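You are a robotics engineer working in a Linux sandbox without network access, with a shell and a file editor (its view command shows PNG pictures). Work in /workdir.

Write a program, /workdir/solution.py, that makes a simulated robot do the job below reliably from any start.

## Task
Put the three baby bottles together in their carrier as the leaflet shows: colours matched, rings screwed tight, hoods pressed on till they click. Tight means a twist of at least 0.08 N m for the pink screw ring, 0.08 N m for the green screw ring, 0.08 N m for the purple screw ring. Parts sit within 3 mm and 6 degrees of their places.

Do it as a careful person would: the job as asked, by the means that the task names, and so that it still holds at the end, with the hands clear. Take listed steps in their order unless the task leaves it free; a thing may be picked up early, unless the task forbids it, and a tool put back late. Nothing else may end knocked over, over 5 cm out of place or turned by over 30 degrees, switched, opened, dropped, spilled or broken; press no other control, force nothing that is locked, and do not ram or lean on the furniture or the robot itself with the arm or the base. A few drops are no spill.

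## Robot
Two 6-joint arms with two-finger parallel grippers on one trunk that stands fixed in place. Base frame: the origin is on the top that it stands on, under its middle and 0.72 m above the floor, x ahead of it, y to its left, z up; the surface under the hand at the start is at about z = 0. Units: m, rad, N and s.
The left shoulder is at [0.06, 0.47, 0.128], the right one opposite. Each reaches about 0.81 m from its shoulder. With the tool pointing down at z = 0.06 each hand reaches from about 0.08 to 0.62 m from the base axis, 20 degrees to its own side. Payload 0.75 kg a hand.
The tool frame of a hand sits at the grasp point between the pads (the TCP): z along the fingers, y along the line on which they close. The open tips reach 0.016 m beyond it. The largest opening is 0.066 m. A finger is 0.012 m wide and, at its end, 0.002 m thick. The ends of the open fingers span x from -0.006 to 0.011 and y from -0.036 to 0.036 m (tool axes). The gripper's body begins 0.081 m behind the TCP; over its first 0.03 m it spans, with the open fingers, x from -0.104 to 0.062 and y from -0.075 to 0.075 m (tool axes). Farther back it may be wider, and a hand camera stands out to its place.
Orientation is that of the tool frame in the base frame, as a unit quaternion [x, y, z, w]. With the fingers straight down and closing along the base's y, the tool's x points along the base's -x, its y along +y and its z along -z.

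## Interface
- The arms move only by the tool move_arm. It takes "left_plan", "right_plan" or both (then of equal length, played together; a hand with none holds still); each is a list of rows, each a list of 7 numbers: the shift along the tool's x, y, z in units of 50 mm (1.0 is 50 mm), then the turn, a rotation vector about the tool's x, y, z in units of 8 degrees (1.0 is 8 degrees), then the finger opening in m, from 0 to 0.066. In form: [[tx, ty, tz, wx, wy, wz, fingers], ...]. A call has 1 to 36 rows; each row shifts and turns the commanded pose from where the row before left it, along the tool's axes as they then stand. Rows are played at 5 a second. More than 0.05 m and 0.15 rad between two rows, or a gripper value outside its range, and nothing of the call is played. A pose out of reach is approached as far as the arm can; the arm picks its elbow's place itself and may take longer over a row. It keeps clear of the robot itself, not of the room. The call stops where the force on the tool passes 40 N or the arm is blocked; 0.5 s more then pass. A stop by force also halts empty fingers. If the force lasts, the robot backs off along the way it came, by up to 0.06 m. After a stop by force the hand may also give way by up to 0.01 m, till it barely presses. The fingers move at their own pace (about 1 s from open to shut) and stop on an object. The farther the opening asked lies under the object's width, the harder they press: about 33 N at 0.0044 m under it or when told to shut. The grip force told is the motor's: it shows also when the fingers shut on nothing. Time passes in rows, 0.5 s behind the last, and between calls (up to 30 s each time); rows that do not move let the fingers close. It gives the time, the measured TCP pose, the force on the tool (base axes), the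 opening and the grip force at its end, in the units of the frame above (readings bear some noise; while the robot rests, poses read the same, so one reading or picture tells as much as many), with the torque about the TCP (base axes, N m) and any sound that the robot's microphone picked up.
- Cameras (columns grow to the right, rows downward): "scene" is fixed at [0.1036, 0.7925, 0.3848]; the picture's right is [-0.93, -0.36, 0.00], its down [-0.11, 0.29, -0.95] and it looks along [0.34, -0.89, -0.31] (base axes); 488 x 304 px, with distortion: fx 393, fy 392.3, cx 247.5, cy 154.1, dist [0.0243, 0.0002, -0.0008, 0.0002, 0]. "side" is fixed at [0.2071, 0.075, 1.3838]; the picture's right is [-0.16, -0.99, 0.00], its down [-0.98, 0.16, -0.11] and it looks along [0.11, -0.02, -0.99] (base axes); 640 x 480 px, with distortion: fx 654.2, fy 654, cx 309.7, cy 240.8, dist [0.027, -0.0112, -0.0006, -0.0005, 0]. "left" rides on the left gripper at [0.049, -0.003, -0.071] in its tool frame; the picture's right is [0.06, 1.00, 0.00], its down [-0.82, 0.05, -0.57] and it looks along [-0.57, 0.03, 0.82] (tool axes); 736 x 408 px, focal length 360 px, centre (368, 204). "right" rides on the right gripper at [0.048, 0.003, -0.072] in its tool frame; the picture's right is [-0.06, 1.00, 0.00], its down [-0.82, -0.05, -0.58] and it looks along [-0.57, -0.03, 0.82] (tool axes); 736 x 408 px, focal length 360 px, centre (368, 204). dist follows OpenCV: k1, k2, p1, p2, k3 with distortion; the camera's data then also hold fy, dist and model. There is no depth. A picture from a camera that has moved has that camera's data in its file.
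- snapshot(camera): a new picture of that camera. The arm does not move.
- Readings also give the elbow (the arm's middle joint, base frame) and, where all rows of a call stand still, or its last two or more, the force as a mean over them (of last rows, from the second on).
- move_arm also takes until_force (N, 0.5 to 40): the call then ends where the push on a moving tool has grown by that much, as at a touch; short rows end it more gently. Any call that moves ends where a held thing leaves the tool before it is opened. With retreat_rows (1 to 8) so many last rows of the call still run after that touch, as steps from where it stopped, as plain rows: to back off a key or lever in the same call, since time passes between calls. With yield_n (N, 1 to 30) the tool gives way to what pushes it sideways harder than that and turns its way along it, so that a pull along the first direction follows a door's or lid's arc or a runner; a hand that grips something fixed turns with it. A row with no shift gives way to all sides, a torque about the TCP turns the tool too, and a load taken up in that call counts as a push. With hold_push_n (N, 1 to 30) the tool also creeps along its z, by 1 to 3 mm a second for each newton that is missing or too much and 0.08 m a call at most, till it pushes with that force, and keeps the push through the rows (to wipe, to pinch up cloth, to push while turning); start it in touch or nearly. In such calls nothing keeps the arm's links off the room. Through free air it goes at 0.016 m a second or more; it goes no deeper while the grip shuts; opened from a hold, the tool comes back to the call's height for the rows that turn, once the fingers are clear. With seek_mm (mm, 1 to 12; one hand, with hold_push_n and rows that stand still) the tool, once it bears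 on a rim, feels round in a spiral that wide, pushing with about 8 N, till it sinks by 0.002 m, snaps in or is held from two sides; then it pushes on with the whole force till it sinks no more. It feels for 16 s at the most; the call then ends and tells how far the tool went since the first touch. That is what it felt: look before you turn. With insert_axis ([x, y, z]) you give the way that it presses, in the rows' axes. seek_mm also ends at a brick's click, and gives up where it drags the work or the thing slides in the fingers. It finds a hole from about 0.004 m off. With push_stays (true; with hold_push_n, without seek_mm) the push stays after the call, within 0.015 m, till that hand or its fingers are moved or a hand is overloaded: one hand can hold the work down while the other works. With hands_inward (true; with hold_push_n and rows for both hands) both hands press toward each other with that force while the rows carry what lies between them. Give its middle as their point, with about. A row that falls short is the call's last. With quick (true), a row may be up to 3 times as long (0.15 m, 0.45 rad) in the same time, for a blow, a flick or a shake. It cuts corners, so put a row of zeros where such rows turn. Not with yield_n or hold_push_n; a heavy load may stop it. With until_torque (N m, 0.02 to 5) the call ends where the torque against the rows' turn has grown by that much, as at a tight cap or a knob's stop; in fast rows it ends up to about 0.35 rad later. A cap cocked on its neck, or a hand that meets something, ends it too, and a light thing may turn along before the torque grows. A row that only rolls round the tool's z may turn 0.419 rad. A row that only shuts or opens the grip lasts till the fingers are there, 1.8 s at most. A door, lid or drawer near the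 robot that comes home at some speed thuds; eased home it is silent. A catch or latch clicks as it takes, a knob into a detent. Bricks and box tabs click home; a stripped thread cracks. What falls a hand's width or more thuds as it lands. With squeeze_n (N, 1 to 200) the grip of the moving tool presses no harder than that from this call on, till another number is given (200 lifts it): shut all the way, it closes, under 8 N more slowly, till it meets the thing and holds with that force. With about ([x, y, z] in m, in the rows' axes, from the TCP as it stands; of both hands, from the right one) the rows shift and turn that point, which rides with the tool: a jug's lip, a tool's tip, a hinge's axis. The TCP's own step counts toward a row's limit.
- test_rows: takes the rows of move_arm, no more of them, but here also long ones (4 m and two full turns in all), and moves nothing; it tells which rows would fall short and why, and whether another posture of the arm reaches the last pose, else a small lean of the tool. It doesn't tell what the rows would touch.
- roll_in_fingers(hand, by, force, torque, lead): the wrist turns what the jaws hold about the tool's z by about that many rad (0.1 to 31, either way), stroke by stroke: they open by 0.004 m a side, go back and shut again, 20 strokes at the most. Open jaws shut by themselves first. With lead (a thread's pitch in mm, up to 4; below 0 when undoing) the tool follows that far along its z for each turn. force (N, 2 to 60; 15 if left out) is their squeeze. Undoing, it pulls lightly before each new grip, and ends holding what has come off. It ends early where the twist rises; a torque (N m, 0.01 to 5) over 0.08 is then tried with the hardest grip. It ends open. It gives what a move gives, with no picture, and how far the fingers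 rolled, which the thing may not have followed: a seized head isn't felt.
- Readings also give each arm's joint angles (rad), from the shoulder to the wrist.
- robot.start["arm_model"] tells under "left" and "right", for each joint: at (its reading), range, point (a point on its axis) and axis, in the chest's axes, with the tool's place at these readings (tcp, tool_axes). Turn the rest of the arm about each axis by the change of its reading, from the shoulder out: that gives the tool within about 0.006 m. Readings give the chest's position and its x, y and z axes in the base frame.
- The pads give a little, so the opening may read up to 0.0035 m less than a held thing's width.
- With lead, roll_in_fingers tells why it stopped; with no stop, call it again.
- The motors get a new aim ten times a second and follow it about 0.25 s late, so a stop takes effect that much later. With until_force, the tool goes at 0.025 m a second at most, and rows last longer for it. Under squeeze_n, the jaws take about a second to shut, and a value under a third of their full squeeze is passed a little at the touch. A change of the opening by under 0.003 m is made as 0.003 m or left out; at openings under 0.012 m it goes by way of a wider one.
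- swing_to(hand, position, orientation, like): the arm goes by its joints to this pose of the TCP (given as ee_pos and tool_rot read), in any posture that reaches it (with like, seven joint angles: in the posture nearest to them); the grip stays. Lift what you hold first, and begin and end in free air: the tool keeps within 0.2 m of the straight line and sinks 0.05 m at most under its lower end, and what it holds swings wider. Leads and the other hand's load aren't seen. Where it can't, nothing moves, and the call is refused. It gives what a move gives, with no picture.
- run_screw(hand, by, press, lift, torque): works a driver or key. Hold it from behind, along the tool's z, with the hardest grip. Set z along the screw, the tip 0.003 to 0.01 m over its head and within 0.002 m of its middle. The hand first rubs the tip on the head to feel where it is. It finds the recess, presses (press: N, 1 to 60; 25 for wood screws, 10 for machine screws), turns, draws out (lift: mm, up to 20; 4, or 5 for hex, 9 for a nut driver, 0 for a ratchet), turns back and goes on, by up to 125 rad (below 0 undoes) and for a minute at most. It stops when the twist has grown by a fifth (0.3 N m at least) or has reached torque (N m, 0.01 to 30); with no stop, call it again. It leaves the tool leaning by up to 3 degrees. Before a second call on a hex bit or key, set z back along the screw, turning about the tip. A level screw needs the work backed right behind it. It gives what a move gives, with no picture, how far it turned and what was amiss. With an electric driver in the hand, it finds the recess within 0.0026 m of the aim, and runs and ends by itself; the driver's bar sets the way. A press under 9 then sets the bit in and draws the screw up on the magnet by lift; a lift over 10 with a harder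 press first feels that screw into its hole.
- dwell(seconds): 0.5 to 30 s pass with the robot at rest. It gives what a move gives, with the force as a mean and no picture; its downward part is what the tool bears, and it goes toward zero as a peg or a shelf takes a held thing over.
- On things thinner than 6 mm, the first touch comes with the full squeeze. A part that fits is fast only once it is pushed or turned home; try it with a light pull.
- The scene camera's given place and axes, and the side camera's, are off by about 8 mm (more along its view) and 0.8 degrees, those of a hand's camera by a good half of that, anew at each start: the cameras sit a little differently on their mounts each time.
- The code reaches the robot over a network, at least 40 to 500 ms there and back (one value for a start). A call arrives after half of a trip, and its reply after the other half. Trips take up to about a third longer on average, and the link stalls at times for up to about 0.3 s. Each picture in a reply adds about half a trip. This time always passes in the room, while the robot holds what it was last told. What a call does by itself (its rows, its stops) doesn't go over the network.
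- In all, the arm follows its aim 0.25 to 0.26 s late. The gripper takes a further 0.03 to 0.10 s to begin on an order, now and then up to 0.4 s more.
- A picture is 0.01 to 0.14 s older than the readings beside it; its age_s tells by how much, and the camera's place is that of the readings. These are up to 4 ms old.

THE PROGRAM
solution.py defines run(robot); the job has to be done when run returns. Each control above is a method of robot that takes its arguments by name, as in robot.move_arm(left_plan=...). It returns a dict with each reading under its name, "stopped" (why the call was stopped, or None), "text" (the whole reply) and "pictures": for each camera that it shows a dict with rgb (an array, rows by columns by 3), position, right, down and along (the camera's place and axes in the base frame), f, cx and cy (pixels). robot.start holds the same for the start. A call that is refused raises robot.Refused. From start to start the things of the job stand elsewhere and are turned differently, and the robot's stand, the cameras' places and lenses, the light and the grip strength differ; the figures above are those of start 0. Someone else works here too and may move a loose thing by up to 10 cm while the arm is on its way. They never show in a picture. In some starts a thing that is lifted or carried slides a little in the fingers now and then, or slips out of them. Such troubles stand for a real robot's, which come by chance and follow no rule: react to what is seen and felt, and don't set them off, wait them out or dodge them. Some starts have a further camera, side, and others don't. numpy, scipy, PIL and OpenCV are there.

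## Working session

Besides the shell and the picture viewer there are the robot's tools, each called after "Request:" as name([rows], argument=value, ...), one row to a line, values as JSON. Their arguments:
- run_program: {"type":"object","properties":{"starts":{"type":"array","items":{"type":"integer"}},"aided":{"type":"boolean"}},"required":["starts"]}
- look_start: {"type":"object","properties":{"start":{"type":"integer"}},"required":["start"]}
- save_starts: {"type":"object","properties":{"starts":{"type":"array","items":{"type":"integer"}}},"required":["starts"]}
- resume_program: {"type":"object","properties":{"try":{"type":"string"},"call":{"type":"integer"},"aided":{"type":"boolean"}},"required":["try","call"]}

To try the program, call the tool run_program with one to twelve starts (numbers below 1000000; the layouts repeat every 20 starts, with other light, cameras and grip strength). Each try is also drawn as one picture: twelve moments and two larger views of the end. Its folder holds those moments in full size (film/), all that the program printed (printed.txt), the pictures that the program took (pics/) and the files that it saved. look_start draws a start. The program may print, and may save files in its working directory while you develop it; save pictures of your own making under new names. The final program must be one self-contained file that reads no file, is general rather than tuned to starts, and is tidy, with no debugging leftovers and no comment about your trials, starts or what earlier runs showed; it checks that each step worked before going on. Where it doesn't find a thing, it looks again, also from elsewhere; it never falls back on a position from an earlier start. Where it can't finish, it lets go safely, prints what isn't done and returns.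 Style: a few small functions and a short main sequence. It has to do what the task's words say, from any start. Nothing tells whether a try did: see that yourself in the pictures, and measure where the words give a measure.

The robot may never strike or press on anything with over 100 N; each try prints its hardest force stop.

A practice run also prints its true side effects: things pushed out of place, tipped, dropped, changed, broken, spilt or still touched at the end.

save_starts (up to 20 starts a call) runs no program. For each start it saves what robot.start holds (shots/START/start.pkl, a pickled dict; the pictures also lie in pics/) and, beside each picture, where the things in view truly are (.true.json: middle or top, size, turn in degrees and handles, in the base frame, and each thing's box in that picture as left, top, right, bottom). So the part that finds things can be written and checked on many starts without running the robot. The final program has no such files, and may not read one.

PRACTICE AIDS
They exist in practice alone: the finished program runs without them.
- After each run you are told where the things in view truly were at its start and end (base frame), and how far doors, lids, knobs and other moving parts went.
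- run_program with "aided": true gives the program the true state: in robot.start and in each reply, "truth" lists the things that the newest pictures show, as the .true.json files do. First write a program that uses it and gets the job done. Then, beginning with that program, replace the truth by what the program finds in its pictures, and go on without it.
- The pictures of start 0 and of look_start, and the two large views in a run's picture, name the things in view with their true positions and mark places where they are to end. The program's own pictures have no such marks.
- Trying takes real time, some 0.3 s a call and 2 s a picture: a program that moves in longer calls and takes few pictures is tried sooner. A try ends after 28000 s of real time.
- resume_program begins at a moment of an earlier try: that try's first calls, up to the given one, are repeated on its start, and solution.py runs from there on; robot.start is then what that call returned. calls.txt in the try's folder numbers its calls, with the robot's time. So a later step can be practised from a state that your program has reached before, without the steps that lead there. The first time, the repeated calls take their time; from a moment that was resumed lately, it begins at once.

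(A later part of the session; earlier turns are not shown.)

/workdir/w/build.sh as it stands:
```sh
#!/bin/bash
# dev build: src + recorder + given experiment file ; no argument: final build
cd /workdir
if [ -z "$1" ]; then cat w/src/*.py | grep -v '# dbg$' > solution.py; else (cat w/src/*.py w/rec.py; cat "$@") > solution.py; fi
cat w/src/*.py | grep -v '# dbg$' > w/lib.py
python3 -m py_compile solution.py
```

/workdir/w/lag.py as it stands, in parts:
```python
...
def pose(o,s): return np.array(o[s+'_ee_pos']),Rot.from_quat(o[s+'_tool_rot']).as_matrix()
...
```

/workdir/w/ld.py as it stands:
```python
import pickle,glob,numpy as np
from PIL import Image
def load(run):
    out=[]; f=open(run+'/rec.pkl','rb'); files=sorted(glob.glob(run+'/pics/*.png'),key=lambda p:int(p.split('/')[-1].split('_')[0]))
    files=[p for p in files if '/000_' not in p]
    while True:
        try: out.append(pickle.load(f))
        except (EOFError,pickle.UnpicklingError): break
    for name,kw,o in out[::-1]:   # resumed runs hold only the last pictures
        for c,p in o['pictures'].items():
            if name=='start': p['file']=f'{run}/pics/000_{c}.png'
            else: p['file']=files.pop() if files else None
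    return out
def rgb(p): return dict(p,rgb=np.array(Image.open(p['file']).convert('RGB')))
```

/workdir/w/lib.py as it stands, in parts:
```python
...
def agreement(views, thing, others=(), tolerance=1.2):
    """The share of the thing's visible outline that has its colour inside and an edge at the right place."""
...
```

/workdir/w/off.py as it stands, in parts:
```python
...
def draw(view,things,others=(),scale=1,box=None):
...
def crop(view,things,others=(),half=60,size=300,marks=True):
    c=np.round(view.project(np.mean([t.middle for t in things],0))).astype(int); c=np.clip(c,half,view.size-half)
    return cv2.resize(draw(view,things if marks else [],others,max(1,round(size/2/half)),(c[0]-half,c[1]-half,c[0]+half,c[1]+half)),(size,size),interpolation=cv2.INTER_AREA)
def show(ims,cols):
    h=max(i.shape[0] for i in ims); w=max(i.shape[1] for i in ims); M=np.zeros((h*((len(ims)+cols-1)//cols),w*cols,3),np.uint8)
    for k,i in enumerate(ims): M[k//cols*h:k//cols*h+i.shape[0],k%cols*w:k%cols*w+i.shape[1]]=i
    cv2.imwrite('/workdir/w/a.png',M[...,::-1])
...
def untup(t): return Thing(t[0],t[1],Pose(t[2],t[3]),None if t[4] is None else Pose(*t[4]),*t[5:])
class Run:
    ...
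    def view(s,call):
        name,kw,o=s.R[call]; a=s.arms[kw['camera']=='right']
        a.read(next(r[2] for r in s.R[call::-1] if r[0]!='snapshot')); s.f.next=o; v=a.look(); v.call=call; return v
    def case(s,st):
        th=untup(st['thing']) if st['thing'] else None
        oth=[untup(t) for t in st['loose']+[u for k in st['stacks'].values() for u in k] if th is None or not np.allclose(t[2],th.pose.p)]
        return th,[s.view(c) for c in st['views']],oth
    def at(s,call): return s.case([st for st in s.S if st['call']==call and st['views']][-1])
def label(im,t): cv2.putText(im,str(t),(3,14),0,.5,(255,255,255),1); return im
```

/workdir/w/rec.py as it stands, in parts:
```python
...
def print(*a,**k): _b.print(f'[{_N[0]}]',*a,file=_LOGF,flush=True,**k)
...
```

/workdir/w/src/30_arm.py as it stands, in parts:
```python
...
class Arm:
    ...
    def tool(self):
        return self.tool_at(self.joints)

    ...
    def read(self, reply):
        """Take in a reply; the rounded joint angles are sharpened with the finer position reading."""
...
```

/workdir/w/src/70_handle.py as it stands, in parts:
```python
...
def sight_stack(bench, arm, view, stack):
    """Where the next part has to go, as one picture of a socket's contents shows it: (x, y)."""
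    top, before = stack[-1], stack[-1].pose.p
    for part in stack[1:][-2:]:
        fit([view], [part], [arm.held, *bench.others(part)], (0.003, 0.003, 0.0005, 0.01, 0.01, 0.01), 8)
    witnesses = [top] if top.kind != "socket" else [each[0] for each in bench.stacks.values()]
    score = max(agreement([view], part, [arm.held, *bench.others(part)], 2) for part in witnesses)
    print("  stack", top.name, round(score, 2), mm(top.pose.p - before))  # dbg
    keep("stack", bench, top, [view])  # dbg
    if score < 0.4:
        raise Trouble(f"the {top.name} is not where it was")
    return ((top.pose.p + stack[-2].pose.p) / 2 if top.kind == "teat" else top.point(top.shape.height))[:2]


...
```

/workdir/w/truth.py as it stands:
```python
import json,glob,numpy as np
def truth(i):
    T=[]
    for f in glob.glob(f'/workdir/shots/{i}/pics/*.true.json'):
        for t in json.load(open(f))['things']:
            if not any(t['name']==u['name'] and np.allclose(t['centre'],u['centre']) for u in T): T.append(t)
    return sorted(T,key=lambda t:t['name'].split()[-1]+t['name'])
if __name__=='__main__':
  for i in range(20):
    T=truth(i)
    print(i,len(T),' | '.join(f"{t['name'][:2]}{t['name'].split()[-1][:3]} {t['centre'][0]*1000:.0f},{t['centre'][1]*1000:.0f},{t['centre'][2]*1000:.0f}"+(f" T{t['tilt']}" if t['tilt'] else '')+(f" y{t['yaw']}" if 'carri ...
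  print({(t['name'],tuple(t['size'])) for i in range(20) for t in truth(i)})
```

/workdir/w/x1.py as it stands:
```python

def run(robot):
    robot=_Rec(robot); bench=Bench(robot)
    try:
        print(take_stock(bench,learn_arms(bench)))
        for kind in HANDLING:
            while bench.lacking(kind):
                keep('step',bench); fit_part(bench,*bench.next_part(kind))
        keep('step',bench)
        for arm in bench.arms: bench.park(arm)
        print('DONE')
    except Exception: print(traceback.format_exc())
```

```bash
cd /workdir; tail -n +26 runs/022_start0/log.txt | cut -c1-220 | grep -v '^ '; tail -n +26 runs/022_start1/log.txt | cut -c1-220| grep -v '^ '; cd w; python3 - <<'E'
from off import *
ims=[]
for run in ('022_start0','022_start1'):
    r=Run(run); st=[s for s in r.S if s['tag']=='stack'][-1]; th,V,oth=r.case(st); held=[untup(a['held']) for a in st['arms'] if a['held']]
    ims.append(draw(V[0],[th]+oth+held))
show(ims,2)
E
```

```text
[73]   hold pink bottle 0.93 50.5 [ 0.1  0.1 -0. ] 0.1
[75]   lowered [-0.3  0.  30.8] 0.3
[76]     peck [-0.3 -0.2 26.2]
[77]     peck [-0.4  0.1 23. ]
[79]     push 8.0 [-0.8 -0.2 -0.1] [-5.7, 8.8, 6.2]
[81]   hold pink bottle 0.9 50.5 [-0.7 -0.1 -0.1] 0.6
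[86]   locate pink bottle 0.94 [386.6  75.   15.8] moved [-1.1 -0.5 -0.2] 0.5
[86]   SEAT pink bottle pink [ 1.2 -0.2] 0.5
[86]   SEAT green bottle green [342.9  -9.1] 0.3
[86] CARRY green bottle to green left 12 0.5 direct
[88]   locate green bottle 0.84 [511.1 306.9   6.9] moved [-0.3 -0.1  0. ] 0.6
[90]   locate green bottle 0.83 [511.2 307.    7. ] moved [0.1 0.1 0.1] 0.7
[94]   at grip [-0.2  0.3  0.3] 0.4
[95]   gripped 50.5 17.8
[97]   hold green bottle 0.6 50.5 [-0.1  0.7  0. ] 0.7
[99]   stack green socket 0.37 [0. 0. 0.]
[99] Traceback (most recent call last):
<run_path>.Trouble: the green socket is not where it was

[74]   hold pink bottle 0.92 51.0 [ 0.  0. -0.] 0.0
[77]   lowered [ 0.3 -0.1 31.5] 0.1
[78]     peck [ 0.6 -0.8 27.7]
[79]     peck [ 0.4 -0.3 25. ]
[80]     peck [ 0.7 -0.8 24.3]
[81]     peck [ 0.8 -0.7 22.9]
[83]     push 8.0 [ 0.8 -0.   0.1] [5.7, -7.0, 12.4]
[85]   hold pink bottle 0.92 51.0 [ 0.4 -0.3 -0.1] 0.4
[90]   locate pink bottle 0.93 [382.2  81.1  16.3] moved [0.3 0.3 0.3] 0.2
[90]   SEAT pink bottle pink [0.4 0.3] 0.2
[90]   SEAT green bottle green [280.9  -9. ] 0.2
[90] CARRY green bottle to green left 12 0.5 direct
[92]   locate green bottle 0.9 [503.  245.5   7.4] moved [-0.4 -0.8  0.4] 0.5
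[94]   locate green bottle 0.94 [503.  245.4   7.5] moved [-0.1 -0.1  0.1] 0.5
[96]   at grip [ 0.1 -0.5  0.8] 0.1
[97]   gripped 49.6 17.6
[99]   hold green bottle 0.9 49.6 [ 0.   0.1 -0.1] 0.1
[101]   stack green socket 0.31 [0. 0. 0.]
[101] Traceback (most recent call last):
<run_path>.Trouble: the green socket is not where it was
```

View /workdir/w/a.png

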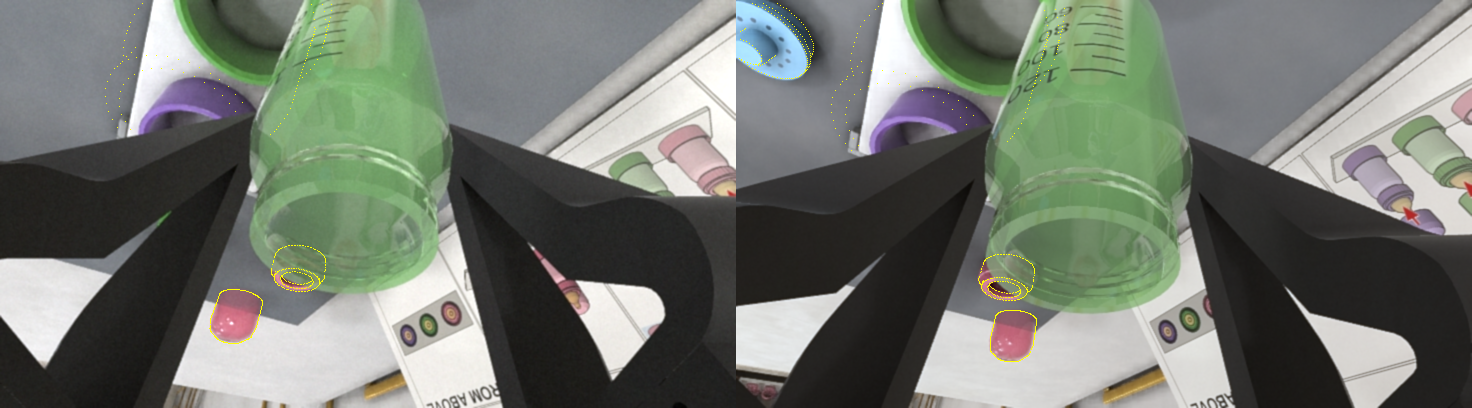

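```bash
cd /workdir/w; python3 - <<'E'
f='src/70_handle.py'; s=open(f).read()
s=s.replace('''    top, before = stack[-1], stack[-1].pose.p
''','''    top, arm.held.pose = stack[-1], view.tool @ arm.held.hold
    before = top.pose.p  # dbg
''')
open(f,'w').write(s)
E
./build.sh w/x1.py; python3 - <<'E'
from off import *
for run in ('022_start0','022_start1','021_start1'):
    r=Run(run)
    for st in [s for s in r.S if s['tag']=='stack']:
        th,V,oth=r.case(st); held=[untup(a['held']) for a in st['arms'] if a['held']][0]; held.pose=V[0].tool@held.hold
        al=[th]+oth
        print(run,st['call'],[(t.colour,round(agreement(V,t,[held]+[o for o in al if o is not t],2),2)) for t in al if t.kind=='socket'])
E
```

```text
022_start0 71 [('pink', np.float64(0.73)), ('green', np.float64(0.81)), ('purple', 0.0)]
022_start0 99 [('green', np.float64(0.61)), ('pink', 0.0), ('purple', np.float64(0.81))]
022_start1 72 [('pink', np.float64(0.77)), ('green', np.float64(0.69)), ('purple', 0.0)]
022_start1 101 [('green', np.float64(0.67)), ('pink', 0.0), ('purple', np.float64(0.83))]
021_start1 73 [('pink', np.float64(0.77)), ('green', np.float64(0.8)), ('purple', 0.0)]
021_start1 103 [('green', np.float64(0.66)), ('pink', 0.0), ('purple', np.float64(0.83))]
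021_start1 160 [('purple', np.float64(0.76)), ('pink', np.float64(0.6)), ('green', 0.0)]
```

Request:
run_program(starts=[0,1,2,3])

```text
start 0: the program ran to its end; ended at 1326 s after 838 calls; force stops 0; side effects: none; picture: runs/023_start0/film.png
truly, at the start (base frame, m): pink baby bottle middle [0.378, 0.329, 0.06], turned 96.0 degrees; air valve middle [0.29, 0.102, 0.021], turned -95.0 degrees; rubber teat middle [0.188, -0.073, 0.025], turned 162.0 degrees; green baby bottle middle [0.508, 0.31, 0.06], turned -66.0 degrees; air valve middle [0.134, 0.166, 0.013], turned -31.0 degrees; rubber teat middle [0.175, 0.008, 0.021], turned -76.0 degrees; purple baby bottle middle [0.381, 0.196, 0.06], turned 102.0 degrees; air valve middle [0.22, 0.273, 0.021], turned -133.0 degrees; rubber teat middle [0.221, 0.103, 0.029], turned 169.0 degrees; pink screw ring middle [0.5, -0.215, 0.02], turned -94.0 degrees; pink bottle hood middle [0.479, -0.33, 0.031], turned -77.0 degrees; green screw ring middle [0.4, -0.215, 0.02], turned -92.0 degrees; green bottle hood middle [0.389, -0.331, 0.031], turned -48.0 degrees; purple screw ring middle [0.298, -0.266, 0.02], turned -25.0 degrees; purple bottle hood middle [0.189, -0.183, 0.028], turned -33.0 degrees; bottle carrier middle [0.385, -0.01, 0.026], turned -90.0 degrees
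truly, at the end (base frame, m): pink baby bottle middle [0.384, 0.077, 0.068], turned 173.0 degrees; air valve middle [0.385, -0.099, 0.122], turned 171.0 degrees; rubber teat middle [0.384, -0.009, 0.144], turned -108.0 degrees; green baby bottle middle [0.384, -0.01, 0.068], turned 86.0 degrees; air valve middle [0.384, -0.01, 0.122], turned -173.0 degrees; rubber teat middle [0.384, -0.099, 0.144], turned -8.0 degrees; purple baby bottle middle [0.384, -0.1, 0.068], turned -173.0 degrees; air valve middle [0.384, 0.077, 0.122], turned -25.0 degrees; rubber teat middle [0.384, 0.076, 0.144], turned -68.0 degrees; pink screw ring middle [0.384, 0.077, 0.121], turned -78.0 degrees; pink bottle hood middle [0.384, 0.077, 0.149], turned 9.0 degrees; green screw ring middle [0.384, -0.01, 0.121], turned -105.0 degrees; green bottle hood middle [0.384, -0.01, 0.149], turned -18.0 degrees; purple screw ring middle [0.384, -0.1, 0.121], turned -107.0 degrees; purple bottle hood middle [0.384, -0.1, 0.149], turned -80.0 degrees; purple towel middle [0.309, 0.54, 0.013], its own corners [[0.376, 0.369, 0.007], [0.442, 0.633, 0.003], [0.211, 0.708, 0.005], [0.175, 0.452, 0.003]], 53% lying open

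start 1: the program ran to its end; ended at 1431 s after 861 calls; force stops 0; side effects: none; picture: runs/023_start1/film.png
truly, at the start (base frame, m): pink baby bottle middle [0.419, 0.314, 0.06], turned 18.0 degrees; air valve middle [0.211, 0.217, 0.021], turned -112.0 degrees; rubber teat middle [0.207, -0.044, 0.029], turned -92.0 degrees; green baby bottle middle [0.506, 0.243, 0.06], turned -103.0 degrees; air valve middle [0.249, 0.053, 0.021], turned -74.0 degrees; rubber teat middle [0.158, 0.131, 0.021], turned -23.0 degrees; purple baby bottle middle [0.333, 0.202, 0.06], turned 41.0 degrees; air valve middle [0.295, -0.087, 0.021], turned 43.0 degrees; rubber teat middle [0.218, -0.119, 0.029], turned -154.0 degrees; pink screw ring middle [0.479, -0.234, 0.02], turned -171.0 degrees; pink bottle hood middle [0.528, -0.335, 0.031], turned 30.0 degrees; green screw ring middle [0.4, -0.215, 0.02], turned -92.0 degrees; green bottle hood middle [0.4, -0.305, 0.031], turned -84.0 degrees; purple screw ring middle [0.196, -0.289, 0.017], turned -169.0 degrees; purple bottle hood middle [0.286, -0.284, 0.031], turned 83.0 degrees; bottle carrier middle [0.385, -0.01, 0.026], turned -90.0 degrees
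truly, at the end (base frame, m): pink baby bottle middle [0.384, 0.078, 0.068], turned 96.0 degrees; air valve middle [0.384, 0.078, 0.122], turned 11.0 degrees; rubber teat middle [0.384, -0.01, 0.144], turned 99.0 degrees; green baby bottle middle [0.384, -0.01, 0.068], turned 67.0 degrees; air valve middle [0.385, -0.098, 0.122], turned 13.0 degrees; rubber teat middle [0.384, 0.078, 0.144], turned 117.0 degrees; purple baby bottle middle [0.384, -0.099, 0.068], turned 140.0 degrees; air valve middle [0.384, -0.01, 0.122], turned 23.0 degrees; rubber teat middle [0.385, -0.099, 0.144], turned -61.0 degrees; pink screw ring middle [0.384, 0.078, 0.121], turned -152.0 degrees; pink bottle hood middle [0.384, 0.078, 0.149], turned 40.0 degrees; green screw ring middle [0.384, -0.01, 0.121], turned -99.0 degrees; green bottle hood middle [0.384, -0.01, 0.149], turned -54.0 degrees; purple screw ring middle [0.384, -0.099, 0.121], turned 151.0 degrees; purple bottle hood middle [0.384, -0.099, 0.149], turned 83.0 degrees; purple towel middle [0.309, 0.54, 0.013], its own corners [[0.376, 0.369, 0.007], [0.442, 0.633, 0.003], [0.211, 0.708, 0.005], [0.175, 0.452, 0.003]], 53% lying open

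start 2: the program ran to its end; ended at 447 s after 279 calls; force stops 0; side effects: fb teat is still touched; picture: runs/023_start2/film.png
truly, at the start (base frame, m): pink baby bottle middle [0.514, 0.191, 0.06], turned 137.0 degrees; air valve middle [0.224, 0.249, 0.021], turned 8.0 degrees; rubber teat middle [0.271, 0.07, 0.029], turned -78.0 degrees; green baby bottle middle [0.389, 0.293, 0.06], turned -27.0 degrees; air valve middle [0.241, -0.016, 0.021], turned 97.0 degrees; rubber teat middle [0.137, -0.024, 0.021], turned -9.0 degrees; purple baby bottle middle [0.371, 0.206, 0.06], turned -136.0 degrees; air valve middle [0.124, 0.142, 0.013], turned -54.0 degrees; rubber teat middle [0.253, -0.087, 0.029], turned -3.0 degrees; pink screw ring middle [0.341, -0.315, 0.02], turned 178.0 degrees; pink bottle hood middle [0.523, -0.339, 0.031], turned 48.0 degrees; green screw ring middle [0.39, -0.213, 0.02], turned 148.0 degrees; green bottle hood middle [0.424, -0.308, 0.031], turned -84.0 degrees; purple screw ring middle [0.222, -0.191, 0.02], turned 58.0 degrees; purple bottle hood middle [0.234, -0.29, 0.031], turned -28.0 degrees; bottle carrier middle [0.385, -0.01, 0.026], turned -90.0 degrees
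truly, at the end (base frame, m): pink baby bottle middle [0.384, 0.078, 0.068], turned 121.0 degrees; air valve middle [0.384, -0.009, 0.122], turned 8.0 degrees; rubber teat middle [0.271, 0.07, 0.029], turned -78.0 degrees; green baby bottle middle [0.385, -0.009, 0.068], turned -27.0 degrees; air valve middle [0.384, -0.099, 0.121], turned 82.0 degrees; rubber teat middle [0.388, -0.094, 0.154], turned 22.0 degrees; purple baby bottle middle [0.385, -0.099, 0.068], turned -91.0 degrees; air valve middle [0.384, 0.078, 0.122], turned -25.0 degrees; rubber teat middle [0.253, -0.087, 0.029], turned -3.0 degrees; pink screw ring middle [0.341, -0.315, 0.02], turned 178.0 degrees; pink bottle hood middle [0.523, -0.339, 0.031], turned 48.0 degrees; green screw ring middle [0.39, -0.213, 0.02], turned 148.0 degrees; green bottle hood middle [0.424, -0.308, 0.031], turned -84.0 degrees; purple screw ring middle [0.222, -0.191, 0.02], turned 58.0 degrees; purple bottle hood middle [0.234, -0.29, 0.031], turned -28.0 degrees; bottle carrier middle [0.385, -0.01, 0.026], turned -90.0 degrees

start 3: the program ran to its end; ended at 915 s after 546 calls; force stops 0; side effects: none; picture: runs/023_start3/film.png
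truly, at the start (base frame, m): pink baby bottle middle [0.485, 0.295, 0.06], turned -91.0 degrees; air valve middle [0.214, 0.209, 0.021], turned -87.0 degrees; rubber teat middle [0.213, -0.078, 0.029], turned -164.0 degrees; green baby bottle middle [0.517, 0.209, 0.06], turned -69.0 degrees; air valve middle [0.197, 0.097, 0.018], turned 63.0 degrees; rubber teat middle [0.282, 0.013, 0.029], turned -103.0 degrees; purple baby bottle middle [0.329, 0.281, 0.06], turned -110.0 degrees; air valve middle [0.248, 0.279, 0.021], turned -21.0 degrees; rubber teat middle [0.182, -0.16, 0.021], turned 116.0 degrees; pink screw ring middle [0.485, -0.261, 0.02], turned -16.0 degrees; pink bottle hood middle [0.507, -0.336, 0.031], turned 103.0 degrees; green screw ring middle [0.4, -0.215, 0.02], turned -92.0 degrees; green bottle hood middle [0.368, -0.309, 0.031], turned -118.0 degrees; purple screw ring middle [0.278, -0.185, 0.02], turned -83.0 degrees; purple bottle hood middle [0.207, -0.336, 0.031], turned 149.0 degrees; bottle carrier middle [0.385, -0.01, 0.026], turned -90.0 degrees
truly, at the end (base frame, m): pink baby bottle middle [0.385, 0.078, 0.068], turned -107.0 degrees; air valve middle [0.384, -0.01, 0.122], turned -92.0 degrees; rubber teat middle [0.385, -0.01, 0.144], turned -179.0 degrees; green baby bottle middle [0.384, -0.011, 0.068], turned -100.0 degrees; air valve middle [0.385, -0.098, 0.122], turned 48.0 degrees; rubber teat middle [0.385, 0.078, 0.144], turned -45.0 degrees; purple baby bottle middle [0.384, -0.099, 0.068], turned -13.0 degrees; air valve middle [0.385, 0.079, 0.122], turned -7.0 degrees; rubber teat middle [0.385, -0.099, 0.144], turned 179.0 degrees; pink screw ring middle [0.485, -0.261, 0.02], turned -16.0 degrees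; pink bottle hood middle [0.507, -0.336, 0.031], turned 103.0 degrees; green screw ring middle [0.384, -0.011, 0.125], turned -151.0 degrees; green bottle hood middle [0.368, -0.309, 0.031], turned -118.0 degrees; purple screw ring middle [0.384, -0.099, 0.121], turned 146.0 degrees; purple bottle hood middle [0.207, -0.336, 0.031], turned 149.0 degrees; bottle carrier middle [0.385, -0.01, 0.026], turned -90.0 degrees
```

```bash
cd /workdir; cp solution.py w/sol_023.py; tail -n 75 runs/023_start2/log.txt | cut -c1-200 | grep -v '^ '; echo; grep -n SCREW runs/023_start3/log.txt
```

```text
[176]   locate purple bottle 0.82 [396.3 -92.6  16.1] moved [2.  2.2 0.1] 2.6
[176]   SEAT purple bottle purple [3.  0.1] 2.6
[176]   SEAT blue valve purple [166.  -99.6] 0.2
[176] CARRY blue valve to purple right 0 0.0 direct
[178]   locate blue valve 0.84 [249.4 -12.5   9.1] moved [-0.1  1.1 -0. ] 0.2
[180]   locate blue valve 0.89 [249.4 -12.8   9.3] moved [-0.1 -0.2  0.1] 0.3
[182]   at grip [ 0.1 -0.  -0.4] 0.2
[183]   gripped 36.7 0.0
[185]   hold blue valve 0.89 13.0 [-1.9  0.   2.9] 0.1
[187]   stack purple bottle 0.7 [ 0.2 -2.4 -0. ]
[189]   hold blue valve 0.89 13.0 [-0.1  0.   0.1] 0.1
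[193]   lowered [-0.4 -0.2 14.4] 0.1
[194]     peck [-0.2 -0.1  9.3]
[195]     peck [0.1 0.5 6.7]
[197]     push 8.0 [0.  0.2 0.3] [5.1, 6.3, 11.3]
[199]   hold blue valve 0.89 13.0 [ 0.1 -0.1  0. ] 0.5
[204]   locate blue valve 0.94 [394.  -95.5 108.9] moved [-0.2 -0.6  0.1] 0.2
[204]   SEAT blue valve purple [0.7 0.1] 0.2
[204]   SEAT blue valve pink [ 270.6 -109. ] 0.6
[204] CARRY blue valve to pink left 0 0.1 direct
[207]   locate blue valve 0.82 [131.5 142.7   1.6] moved [ 1.  -3.   1.8] 0.2
[209]   locate blue valve 0.86 [131.2 143.1   2. ] moved [-0.3  0.3  0.5] 0.4
[211]   at grip [-0.5 -0.2  0.1] 0.1
[212]   gripped 36.4 0.0
[214]   hold blue valve 0.89 12.6 [-0.9  0.2  5.9] 0.1
[216]   stack pink bottle 0.89 [-0.2 -0.  -0. ]
[218]   hold blue valve 0.89 12.6 [ 0.1 -0.  -0.1] 0.0
[220]   lowered [ 0.  -0.  14.6] 0.3
[221]     peck [-0.2 -0.2  7.8]
[222]     peck [-0.1 -0.1  4.5]
[224]     push 8.0 [ 0.1 -0.1 -0.1] [-1.7, 1.6, 8.2]
[226]   hold blue valve 0.89 12.6 [ 0.1 -0.3 -0.2] 0.2
[231]   locate blue valve 0.95 [392.6  81.4 109.2] moved [-0.6  0.3  0.4] 0.3
[231]   SEAT blue valve pink [0.7 0.4] 0.3
[231]   SEAT blue valve green [ 305.3 -100.4] 1.1
[231] CARRY blue valve to green left 12 0.5 direct
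[233]   locate blue valve 0.89 [231.  250.9   9.1] moved [-0.  -0.6  0.7] 0.2
[235]   locate blue valve 0.9 [230.9 250.9   9.2] moved [-0.1 -0.1  0.1] 0.2
[237]   at grip [-0.5 -0.1 -0.8] 0.1
[238]   gripped 24.5 0.1
[240]   hold blue valve 0.86 13.0 [-0.7  0.  -1.1] 0.4
[242]   stack green bottle 0.87 [-0.1  0.3 -0. ]
[244]   hold blue valve 0.88 13.0 [ 0. -0. -0.] 0.1
[254]   lowered [-0.7  0.1 14.9] 0.2
[255]     peck [0.6 0.4 8.5]
[256]     peck [0.5 0.4 6.5]
[258]     push 8.0 [-0.4  1.   0.1] [-6.5, 8.7, 5.9]
[260]   hold blue valve 0.88 13.0 [ 0.   0.  -0.3] 0.2
[265]   locate blue valve 0.93 [393.7  -5.  109.3] moved [-0.1  1.9  0.5] 0.4
[265]   SEAT blue valve green [1.9 0.5] 0.4
[265]   SEAT amber teat purple [ 259.9 -120.8] 0.6
[265] CARRY amber teat to purple right 0 0.2 direct
[268]   locate amber teat 0.95 [144.8 -21.1   2.4] moved [0.1 1.2 0.2] 0.5
[270]   locate amber teat 0.96 [144.6 -21.    2.5] moved [-0.2  0.1  0.2] 0.4
[272]   at grip [ 0.4  0.5 -0.2] 0.1
[273]   gripped 46.8 0.1
[275]   hold amber teat 0.57 23.0 [ 5.8 -0.4 -0.2] 0.1
[277]   stack blue valve 0.85 [0.3 0.3 0. ]
[279]   hold amber teat 0.3 9.0 [0.3 0.1 0.7] 5.1
[279] Traceback (most recent call last):
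<run_path>.Trouble: the amber teat is not in the right hand


186:[405] SCREW right 0.0 19
252:[546] SCREW right 6.0 9
```

```bash
cd /workdir; awk '/CARRY purple ring/{f=1} f' runs/023_start3/log.txt | cut -c1-200 | grep -v '^ '
```

```text
[376] CARRY purple ring to purple right 0 0.2 direct
[379]   locate purple ring 0.91 [ 281.7 -182.5    9.3] moved [0.6 0.  0.7] 0.2
[381]   locate purple ring 0.93 [ 281.6 -183.     9.7] moved [-0.1 -0.5  0.4] 0.2
[385]   at grip [-0.  -0.3 -0.7] 0.1
[386]   gripped 48.5 33.7
[388]   hold purple ring 0.92 48.5 [-0.1  0.1  0.6] 0.2
[390]   stack amber teat 0.89 [-0.3  0.1  0. ]
[392]   hold purple ring 0.89 48.5 [0.  0.  0.1] 0.1
[395]   lowered [ 0.2 -0.  19. ] 0.1
[396]     peck [ 0.1  0.1 12.4]
[398]     push 5.0 [0.6 0.3 4.5] [5.8, 7.6, 9.3]
[400]   hold purple ring 0.78 48.5 [ 0.2 -0.   0.2] 1.1
[405]   locate purple ring 0.88 [387.4 -95.  114.2] moved [ 0.2 -0.5 -0.6] 0.4
[405]   SEAT purple ring purple [0.5 4.4] 0.4
[405] SCREW right 0.0 19
[410]   at grip [-0.1  0.2  0.3] 0.0
[415]     turn 14 [ 1.3  0.8 -0.4] 0.14 [-3.8, -4.1, 12.4] 47.8
[416]     turn 14 [ 0.6 -0.4 -0.4] 0.11 [0.1, 0.3, 6.0] 47.8
[417]     turn 14 [ 0.5 -0.1 -0.9] 0.16 [-3.1, -4.1, 13.8] 47.8
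[418]     turn 14 [ 0.3 -0.4 -1.1] 0.15 [-0.8, -0.9, 10.6] 47.8
[419]     turn 14 [ 0.2  0.  -1.6] 0.15 [-1.4, -2.8, 15.4] 47.8
[420]     turn 14 [-0.7 -1.1 -2. ] 0.13 [2.4, 2.4, 8.4] 47.8
[422]   stroke 270 [0.11] [0.04 0.04 0.02]
[430]     turn 22 [-0.4 -1.2  0.1] 0.14 [1.7, 0.3, 14.7] 48.8
[431]     turn 22 [ 0.3 -0.2 -0.7] 0.14 [-2.6, -2.6, 22.5] 48.8
[432]     turn 22 [-0.4 -1.1 -1.1] 0.16 [1.2, -0.2, 14.6] 48.8
[433]     turn 22 [ 0.1 -0.3 -1.6] 0.18 [-3.8, -4.8, 21.0] 48.8
[434]     turn 22 [-0.3 -0.7 -2. ] 0.16 [0.6, -0.4, 19.6] 48.8
[435]     turn 22 [-0.2 -0.6 -2.5] 0.17 [-0.4, -2.2, 16.8] 48.8
[437]   stroke 540 [0.11 0.1 ] [0.07 0.05 0.06]
[443]     turn 22 [ 0.7  0.3 -1.5] 0.3 [-4.7, -5.6, 18.2] 47.8
[444]     turn 22 [ 0.2 -0.9 -1.2] 0.35 [4.9, 5.1, 17.2] 47.8
[445]     turn 22 [ 0.3 -0.3 -1.6] 0.32 [-3.8, -5.3, 19.4] 47.8
[446]     turn 22 [-0.  -0.8 -2. ] 0.27 [3.8, 2.5, 20.1] 47.8
[447]     turn 22 [-0.2  0.2 -1.9] 0.31 [-3.2, -4.5, 20.8] 47.8
[448]     turn 22 [-0.2 -0.5 -2.1] 0.27 [-1.8, -2.9, 17.7] 47.8
[450]   stroke 810 [0.11 0.1  0.13] [0.16 0.2  0.16]
[454]   locate purple ring 0.85 [387.5 -95.2 110. ] moved [ 0.  -0.2  0.2] 1.5
[454]   SEAT purple ring purple [0.7 0.2] 1.5
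[454]   SEAT green ring green [ 205.7 -102. ] 0.2
[454] CARRY green ring to green right -16 1.4 direct
[456]   locate green ring 0.87 [ 403.8 -212.     8.6] moved [ 0.3 -0.5  0.8] 0.2
[458]   locate green ring 0.92 [ 403.6 -211.6    8.9] moved [-0.2  0.4  0.3] 0.1
[467]   at grip [ 0.1 -0.3 -0.7] 0.4
[468]   gripped 48.8 32.8
[470]   hold green ring 0.94 48.8 [0.3 0.  0.3] 0.0
[472]   stack amber teat 0.85 [-0.5 -0.1 -0. ]
[474]   hold green ring 0.86 48.8 [ 0. -0. -0.] 0.0
[480]   lowered [-0.5 -0.2 19.9] 0.4
[481]     peck [-0.8 -0.7 15.7]
[482]     peck [-0.7 -0.8 12.8]
[483]     peck [-0.7 -0.7 12.8]
[484]     peck [-0.4 -0.6 12.7]
[487]   stack amber teat 0.84 [-0.2  0.3 -0. ]
[489]   hold green ring 0.83 48.8 [ 0.1  0.  -0. ] 0.1
[493]   lowered [-0.3 -0.5 19.9] 0.1
[494]     peck [ 0.1  0.1 15.4]
[495]     peck [ 0.3  0.1 13.7]
[496]     peck [ 0.1 -0.  11.8]
[498]     push 5.0 [ 1.3  1.  10.2] [5.8, 6.6, 10.0]
[499]     push 5.0 [ 1.3  0.9 10.1] [4.9, 6.9, 8.9]
[500]     push 7.5 [ 0.7  0.3 10.1] [-1.1, -1.2, 7.3]
[501]     push 10.0 [-0.2 -0.1 10.4] [-5.1, -5.2, 7.2]
[502]     push 15.0 [-0.1 -0.4 10.2] [6.6, 7.9, 18.2]
[506]   stack amber teat 0.87 [-0.6 -0.5 -0. ]
[508]   hold green ring 0.88 48.8 [-0.1 -0.  -0. ] 0.1
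[518]   lowered [-0.  -0.  21.9] 0.1
[519]     peck [-0.1 -0.2 17.9]
[520]     peck [ 0.2  1.1 16.1]
[521]     peck [ 0.2  1.1 16.1]
[522]     peck [-0.   1.4 15.3]
[525]   stack amber teat 0.85 [-0.2  0.3 -0. ]
[527]   hold green ring 0.88 48.8 [-0.2  0.  -0.2] 1.3
[535]   lowered [-0.4  0.2 18.9] 0.4
[536]     peck [-0.3  0.  14.7]
[537]     peck [-0.1 -0.  12.5]
[539]     push 5.0 [-0.6  0.3  4.1] [-6.4, -6.7, 2.2]
[541]   hold green ring 0.8 48.8 [-0.1  0.   0.1] 0.1
[546]   locate green ring 0.96 [386.1  -7.1 111.8] moved [-0.4 -0.6 -3. ] 1.8
[546]   SEAT green ring green [0.7 2. ] 1.8
[546] SCREW right 6.0 9
[546] Traceback (most recent call last):
TypeError: unsupported operand type(s) for +: 'NoneType' and 'float'
```

```bash
cd /workdir; awk '/CARRY green ring/{f=1} f' runs/023_start0/log.txt | cut -c1-150 | grep -v '^ ' | grep -v '  locate\|  hold\|at grip\|gripped' | head -150
```

```text
[451] CARRY green ring to green right -16 1.4 direct
[462]   stack amber teat 0.87 [-1. -1. -0.]
[467]   lowered [ 0.6 -0.2 19.3] 0.4
[468]     peck [-1.  -0.4  9.8]
[470]     push 5.0 [-0.  -0.1  4.1] [7.2, 6.8, 10.1]
[477]   SEAT green ring green [1.4 3.7] 0.7
[477] SCREW right 6.0 9
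[500]     turn 14 [-1.6 -2.1 -3.7] 0.11 [9.4, 11.2, 13.4] 48.1
[501]     turn 14 [-0.2 -0.5 -5. ] 0.17 [-1.1, -4.3, 13.8] 48.0
[502]     turn 14 [-0.2 -0.5 -5.1] 0.1 [-3.8, -8.8, 13.5] 48.0
[504]   stroke 120 [0.08] [0.03 0.1  0.03]
[510]     turn 22 [-1.4 -2.2 -1.7] 0.12 [-0.6, -3.4, 14.0] 48.0
[511]     turn 22 [ 0.8 -0.2 -2.9] 0.11 [7.9, 8.3, 26.4] 47.9
[512]     turn 22 [ 0.9 -1.  -3.2] 0.12 [-6.1, -12.3, 18.1] 47.9
[514]   stroke 240 [0.08 0.12] [0.03 0.02 0.03]
[520]     turn 22 [-1.5 -2.5 -0.8] 0.13 [-0.3, -2.0, 12.6] 48.8
[521]     turn 22 [ 0.3 -1.  -3. ] 0.1 [-5.0, -9.2, 17.6] 48.8
[522]     turn 22 [ 0.8 -1.2 -4. ] 0.15 [-6.2, -12.0, 18.3] 48.8
[524]   stroke 360 [0.08 0.12 0.13] [ 0.02 -0.01  0.04]
[530]     turn 22 [-1.5 -2.5 -2.5] 0.1 [9.2, 11.0, 19.4] 48.6
[531]     turn 22 [ 0.3 -1.  -4.5] 0.08 [0.8, -0.4, 20.7] 48.4
[532]     turn 22 [ 0.5 -1.  -5.4] 0.11 [-2.2, -6.2, 20.0] 48.4
[534]   stroke 480 [0.08 0.12 0.13 0.11] [-0.   -0.03  0.  ]
[541]     turn 22 [-1.5 -3.1 -0.7] 0.17 [6.5, 7.6, 18.7] 47.9
[542]     turn 22 [ 0.7 -1.  -2.1] 0.28 [-4.4, -9.6, 17.0] 47.9
[543]     turn 22 [ 0.4 -0.9 -2.6] 0.33 [1.0, -1.0, 23.2] 47.9
[545]   stroke 600 [0.08 0.12 0.13 0.11 0.14] [0.06 0.16 0.22]
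[555]     turn 22 [-1.4 -2.2 -0.7] 0.3 [6.6, 6.4, 18.9] 48.8
[556]     turn 22 [-2.3 -1.9 -8.7] 0.23 [-3.2, -5.5, 18.3] 47.9
[557]     turn 22 [ -2.8   0.8 -10.8] 0.3 [5.0, 7.9, 26.3] 48.0
[559]   stroke 720 [0.08 0.12 0.13 0.11 0.14 0.1 ] [0.19 0.12 0.19]
[563]   SEAT green ring green [ 1.6 -0.5] 0.6
[563]   SEAT pink ring pink [ 313.5 -103.6] 0.8
[563] CARRY pink ring to pink right 0 2.7 [246.8  20.    8. ]
[583]   lowered [ 0.4 -0.4  1.4] 0.3
[589]   SEAT pink ring pink [ 150.1 -101.2] 0.5
[589] CARRY pink ring to pink left 0 0.1 direct
[601]   stack amber teat 0.83 [-0.8 -1.  -0. ]
[608]   lowered [ 0.4 -0.2 19.4] 0.2
[609]     peck [ 0.1  0.1 14.8]
[610]     peck [ 0.4 -0.2 12.9]
[611]     peck [-0.   0.3  9.7]
[613]     push 5.0 [-0.5 -0.2  4.6] [2.0, -2.4, 6.0]
[620]   SEAT pink ring pink [1.8 4.1] 0.4
[620] SCREW left 0.0 19
[637]     turn 14 [-0.8 -1.   0.7] 0.13 [-1.3, 1.6, 9.9] 48.8
[638]     turn 14 [-0.4 -0.9  0.2] 0.13 [-0.4, 1.5, 15.0] 48.8
[639]     turn 14 [-0.7 -0.6 -0.2] 0.16 [1.7, -2.1, 12.4] 48.8
[640]     turn 14 [-0.5 -0.1 -0.6] 0.12 [-2.0, 3.6, 10.2] 48.8
[641]     turn 14 [-0.3  0.3 -1.2] 0.11 [6.7, -6.2, 14.8] 48.8
[642]     turn 14 [ 1.  -0.3 -1.6] 0.19 [-3.2, 3.5, 14.9] 48.8
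[644]   stroke 270 [0.13] [-0.01 -0.02  0.06]
[650]     turn 22 [-0.  -0.7 -2.6] 0.11 [-3.7, 4.8, 21.2] 47.7
[651]     turn 22 [-0.3 -0.4 -3.1] 0.14 [3.8, -4.0, 20.7] 47.7
[652]     turn 22 [-0.7 -0.2 -3.4] 0.14 [2.9, -3.2, 20.6] 47.7
[653]     turn 22 [-1.1  0.1 -3.7] 0.13 [-5.0, 7.0, 14.9] 47.7
[654]     turn 22 [-0.8  0.3 -4.6] 0.15 [-5.7, 6.8, 20.7] 47.7
[655]     turn 22 [-0.5  0.2 -5. ] 0.25 [-6.6, 6.8, 19.3] 47.7
[657]   stroke 540 [0.13 0.15] [-0.01  0.01  0.11]
[664]     turn 22 [-0.3 -0.1 -8.7] 0.32 [2.1, -3.6, 17.4] 47.9
[665]     turn 22 [-2.2  1.  -9.1] 0.26 [4.3, -5.7, 17.4] 47.9
[666]     turn 22 [  0.6   1.8 -11.8] 0.37 [-1.9, 2.8, 20.7] 47.9
[667]     turn 22 [  0.5   1.9 -12.1] 0.37 [-0.1, 1.5, 17.3] 48.0
[668]     turn 22 [  2.2   1.  -12.2] 0.31 [-3.2, 5.0, 20.0] 48.0
[669]     turn 22 [  1.1   0.6 -12.6] 0.45 [5.1, -4.5, 21.8] 48.0
[671]   stroke 810 [0.13 0.15 0.1 ] [0.24 0.18 0.32]
[675]   SEAT pink ring pink [1.7 0. ] 2.5
[675]   SEAT purple hood purple [ 208.1 -118.2] 18.8
[675] CARRY purple hood to purple right 0 0.2 direct
[690]   stack purple ring 0.8 [-0.1 -0.6 -0. ]
[702]   lowered [-0.4 -0.2  8.6] 0.6
[707]   SEAT purple hood purple [ 1.7 -0. ] 0.6
[707] PRESS right 0
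[716]     press 8 [-0.2  0.2  1.2] [-3.6, -5.7, 5.7]
[717]     press 12 [-0.4 -0.3  1. ] [-0.4, 0.2, 12.2]
[718]     press 16 [-0.3 -0.6  0.7] [-2.5, -4.3, 14.1]
[719]    TEXT move_arm heard: snap
[719]     press 20 [-0.8 -0.5 -0.1] [-2.5, -2.1, 18.4]
[726]   SEAT purple hood purple [ 2.1 -1. ] 1.0
[726]   SEAT green hood green [ 321.5 -120. ] 1.0
[726] CARRY green hood to green right 12 0.5 direct
[740]   stack green ring 0.87 [ 0.1 -0.5 -0. ]
[752]   lowered [-0.6 -0.5  8.1] 0.1
[757]   SEAT green hood green [1.  0.2] 1.5
[757] PRESS right 6
[764]     press 8 [-0.5 -2.3  1.9] [-0.8, -1.3, 8.2]
[765]     press 12 [-1.6 -4.4  1.2] [-7.6, -9.9, 7.7]
[766]     press 16 [-1.9 -6.2  1.1] [2.5, 3.9, 19.2]
[767]     press 20 [-3.2 -7.8  1.1] [0.9, 0.3, 19.4]
[768]    TEXT move_arm heard: snap
[768]     press 24 [-3.9 -9.4  0.5] [3.1, 5.3, 26.7]
[775]   SEAT green hood green [0.8 1. ] 0.9
[775]   SEAT pink hood pink [ 418.4 -119.9] 1.6
[775] CARRY pink hood to pink right 0 2.6 [246.8  20.    8. ]
[791]   lowered [0.4 0.2 1.7] 0.2
[797]   SEAT pink hood pink [ 150.3 -116.9] 0.6
[797] CARRY pink hood to pink left 0 0.1 direct
[809]   stack pink ring 0.76 [-0.1 -0.3  0. ]
[813]   lowered [0.1 0.4 8. ] 0.4
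[818]   SEAT pink hood pink [2.  1.7] 1.9
[818] PRESS left 0
[825]     press 8 [ 0.1 -0.3 -0.1] [-2.0, 1.1, 5.4]
[826]     press 12 [ 0.5 -0.8 -0.3] [-7.5, 8.7, 7.4]
[827]     press 16 [ 0.3 -0.8 -0.4] [-6.0, 6.8, 11.0]
[828]     press 20 [ 0.9 -0.9 -0.9] [2.2, -3.6, 22.0]
[829]    TEXT move_arm heard: snap
[829]     press 24 [ 0.9 -1.6 -1.8] [6.5, -7.7, 28.4]
[836]   SEAT pink hood pink [2.2 0.8] 1.1
[838] DONE
```

```bash
cd /workdir/w; python3 - <<'E'
from off import *
r=Run('023_start3'); ims=[]
for c in (546,405):
    th,V,oth=r.at(c)
    for v in V: ims.append(label(crop(v,[th],oth,90,360),f'{c}:{v.call}'))
show(ims,4)
E
```

```text
(no output)
```

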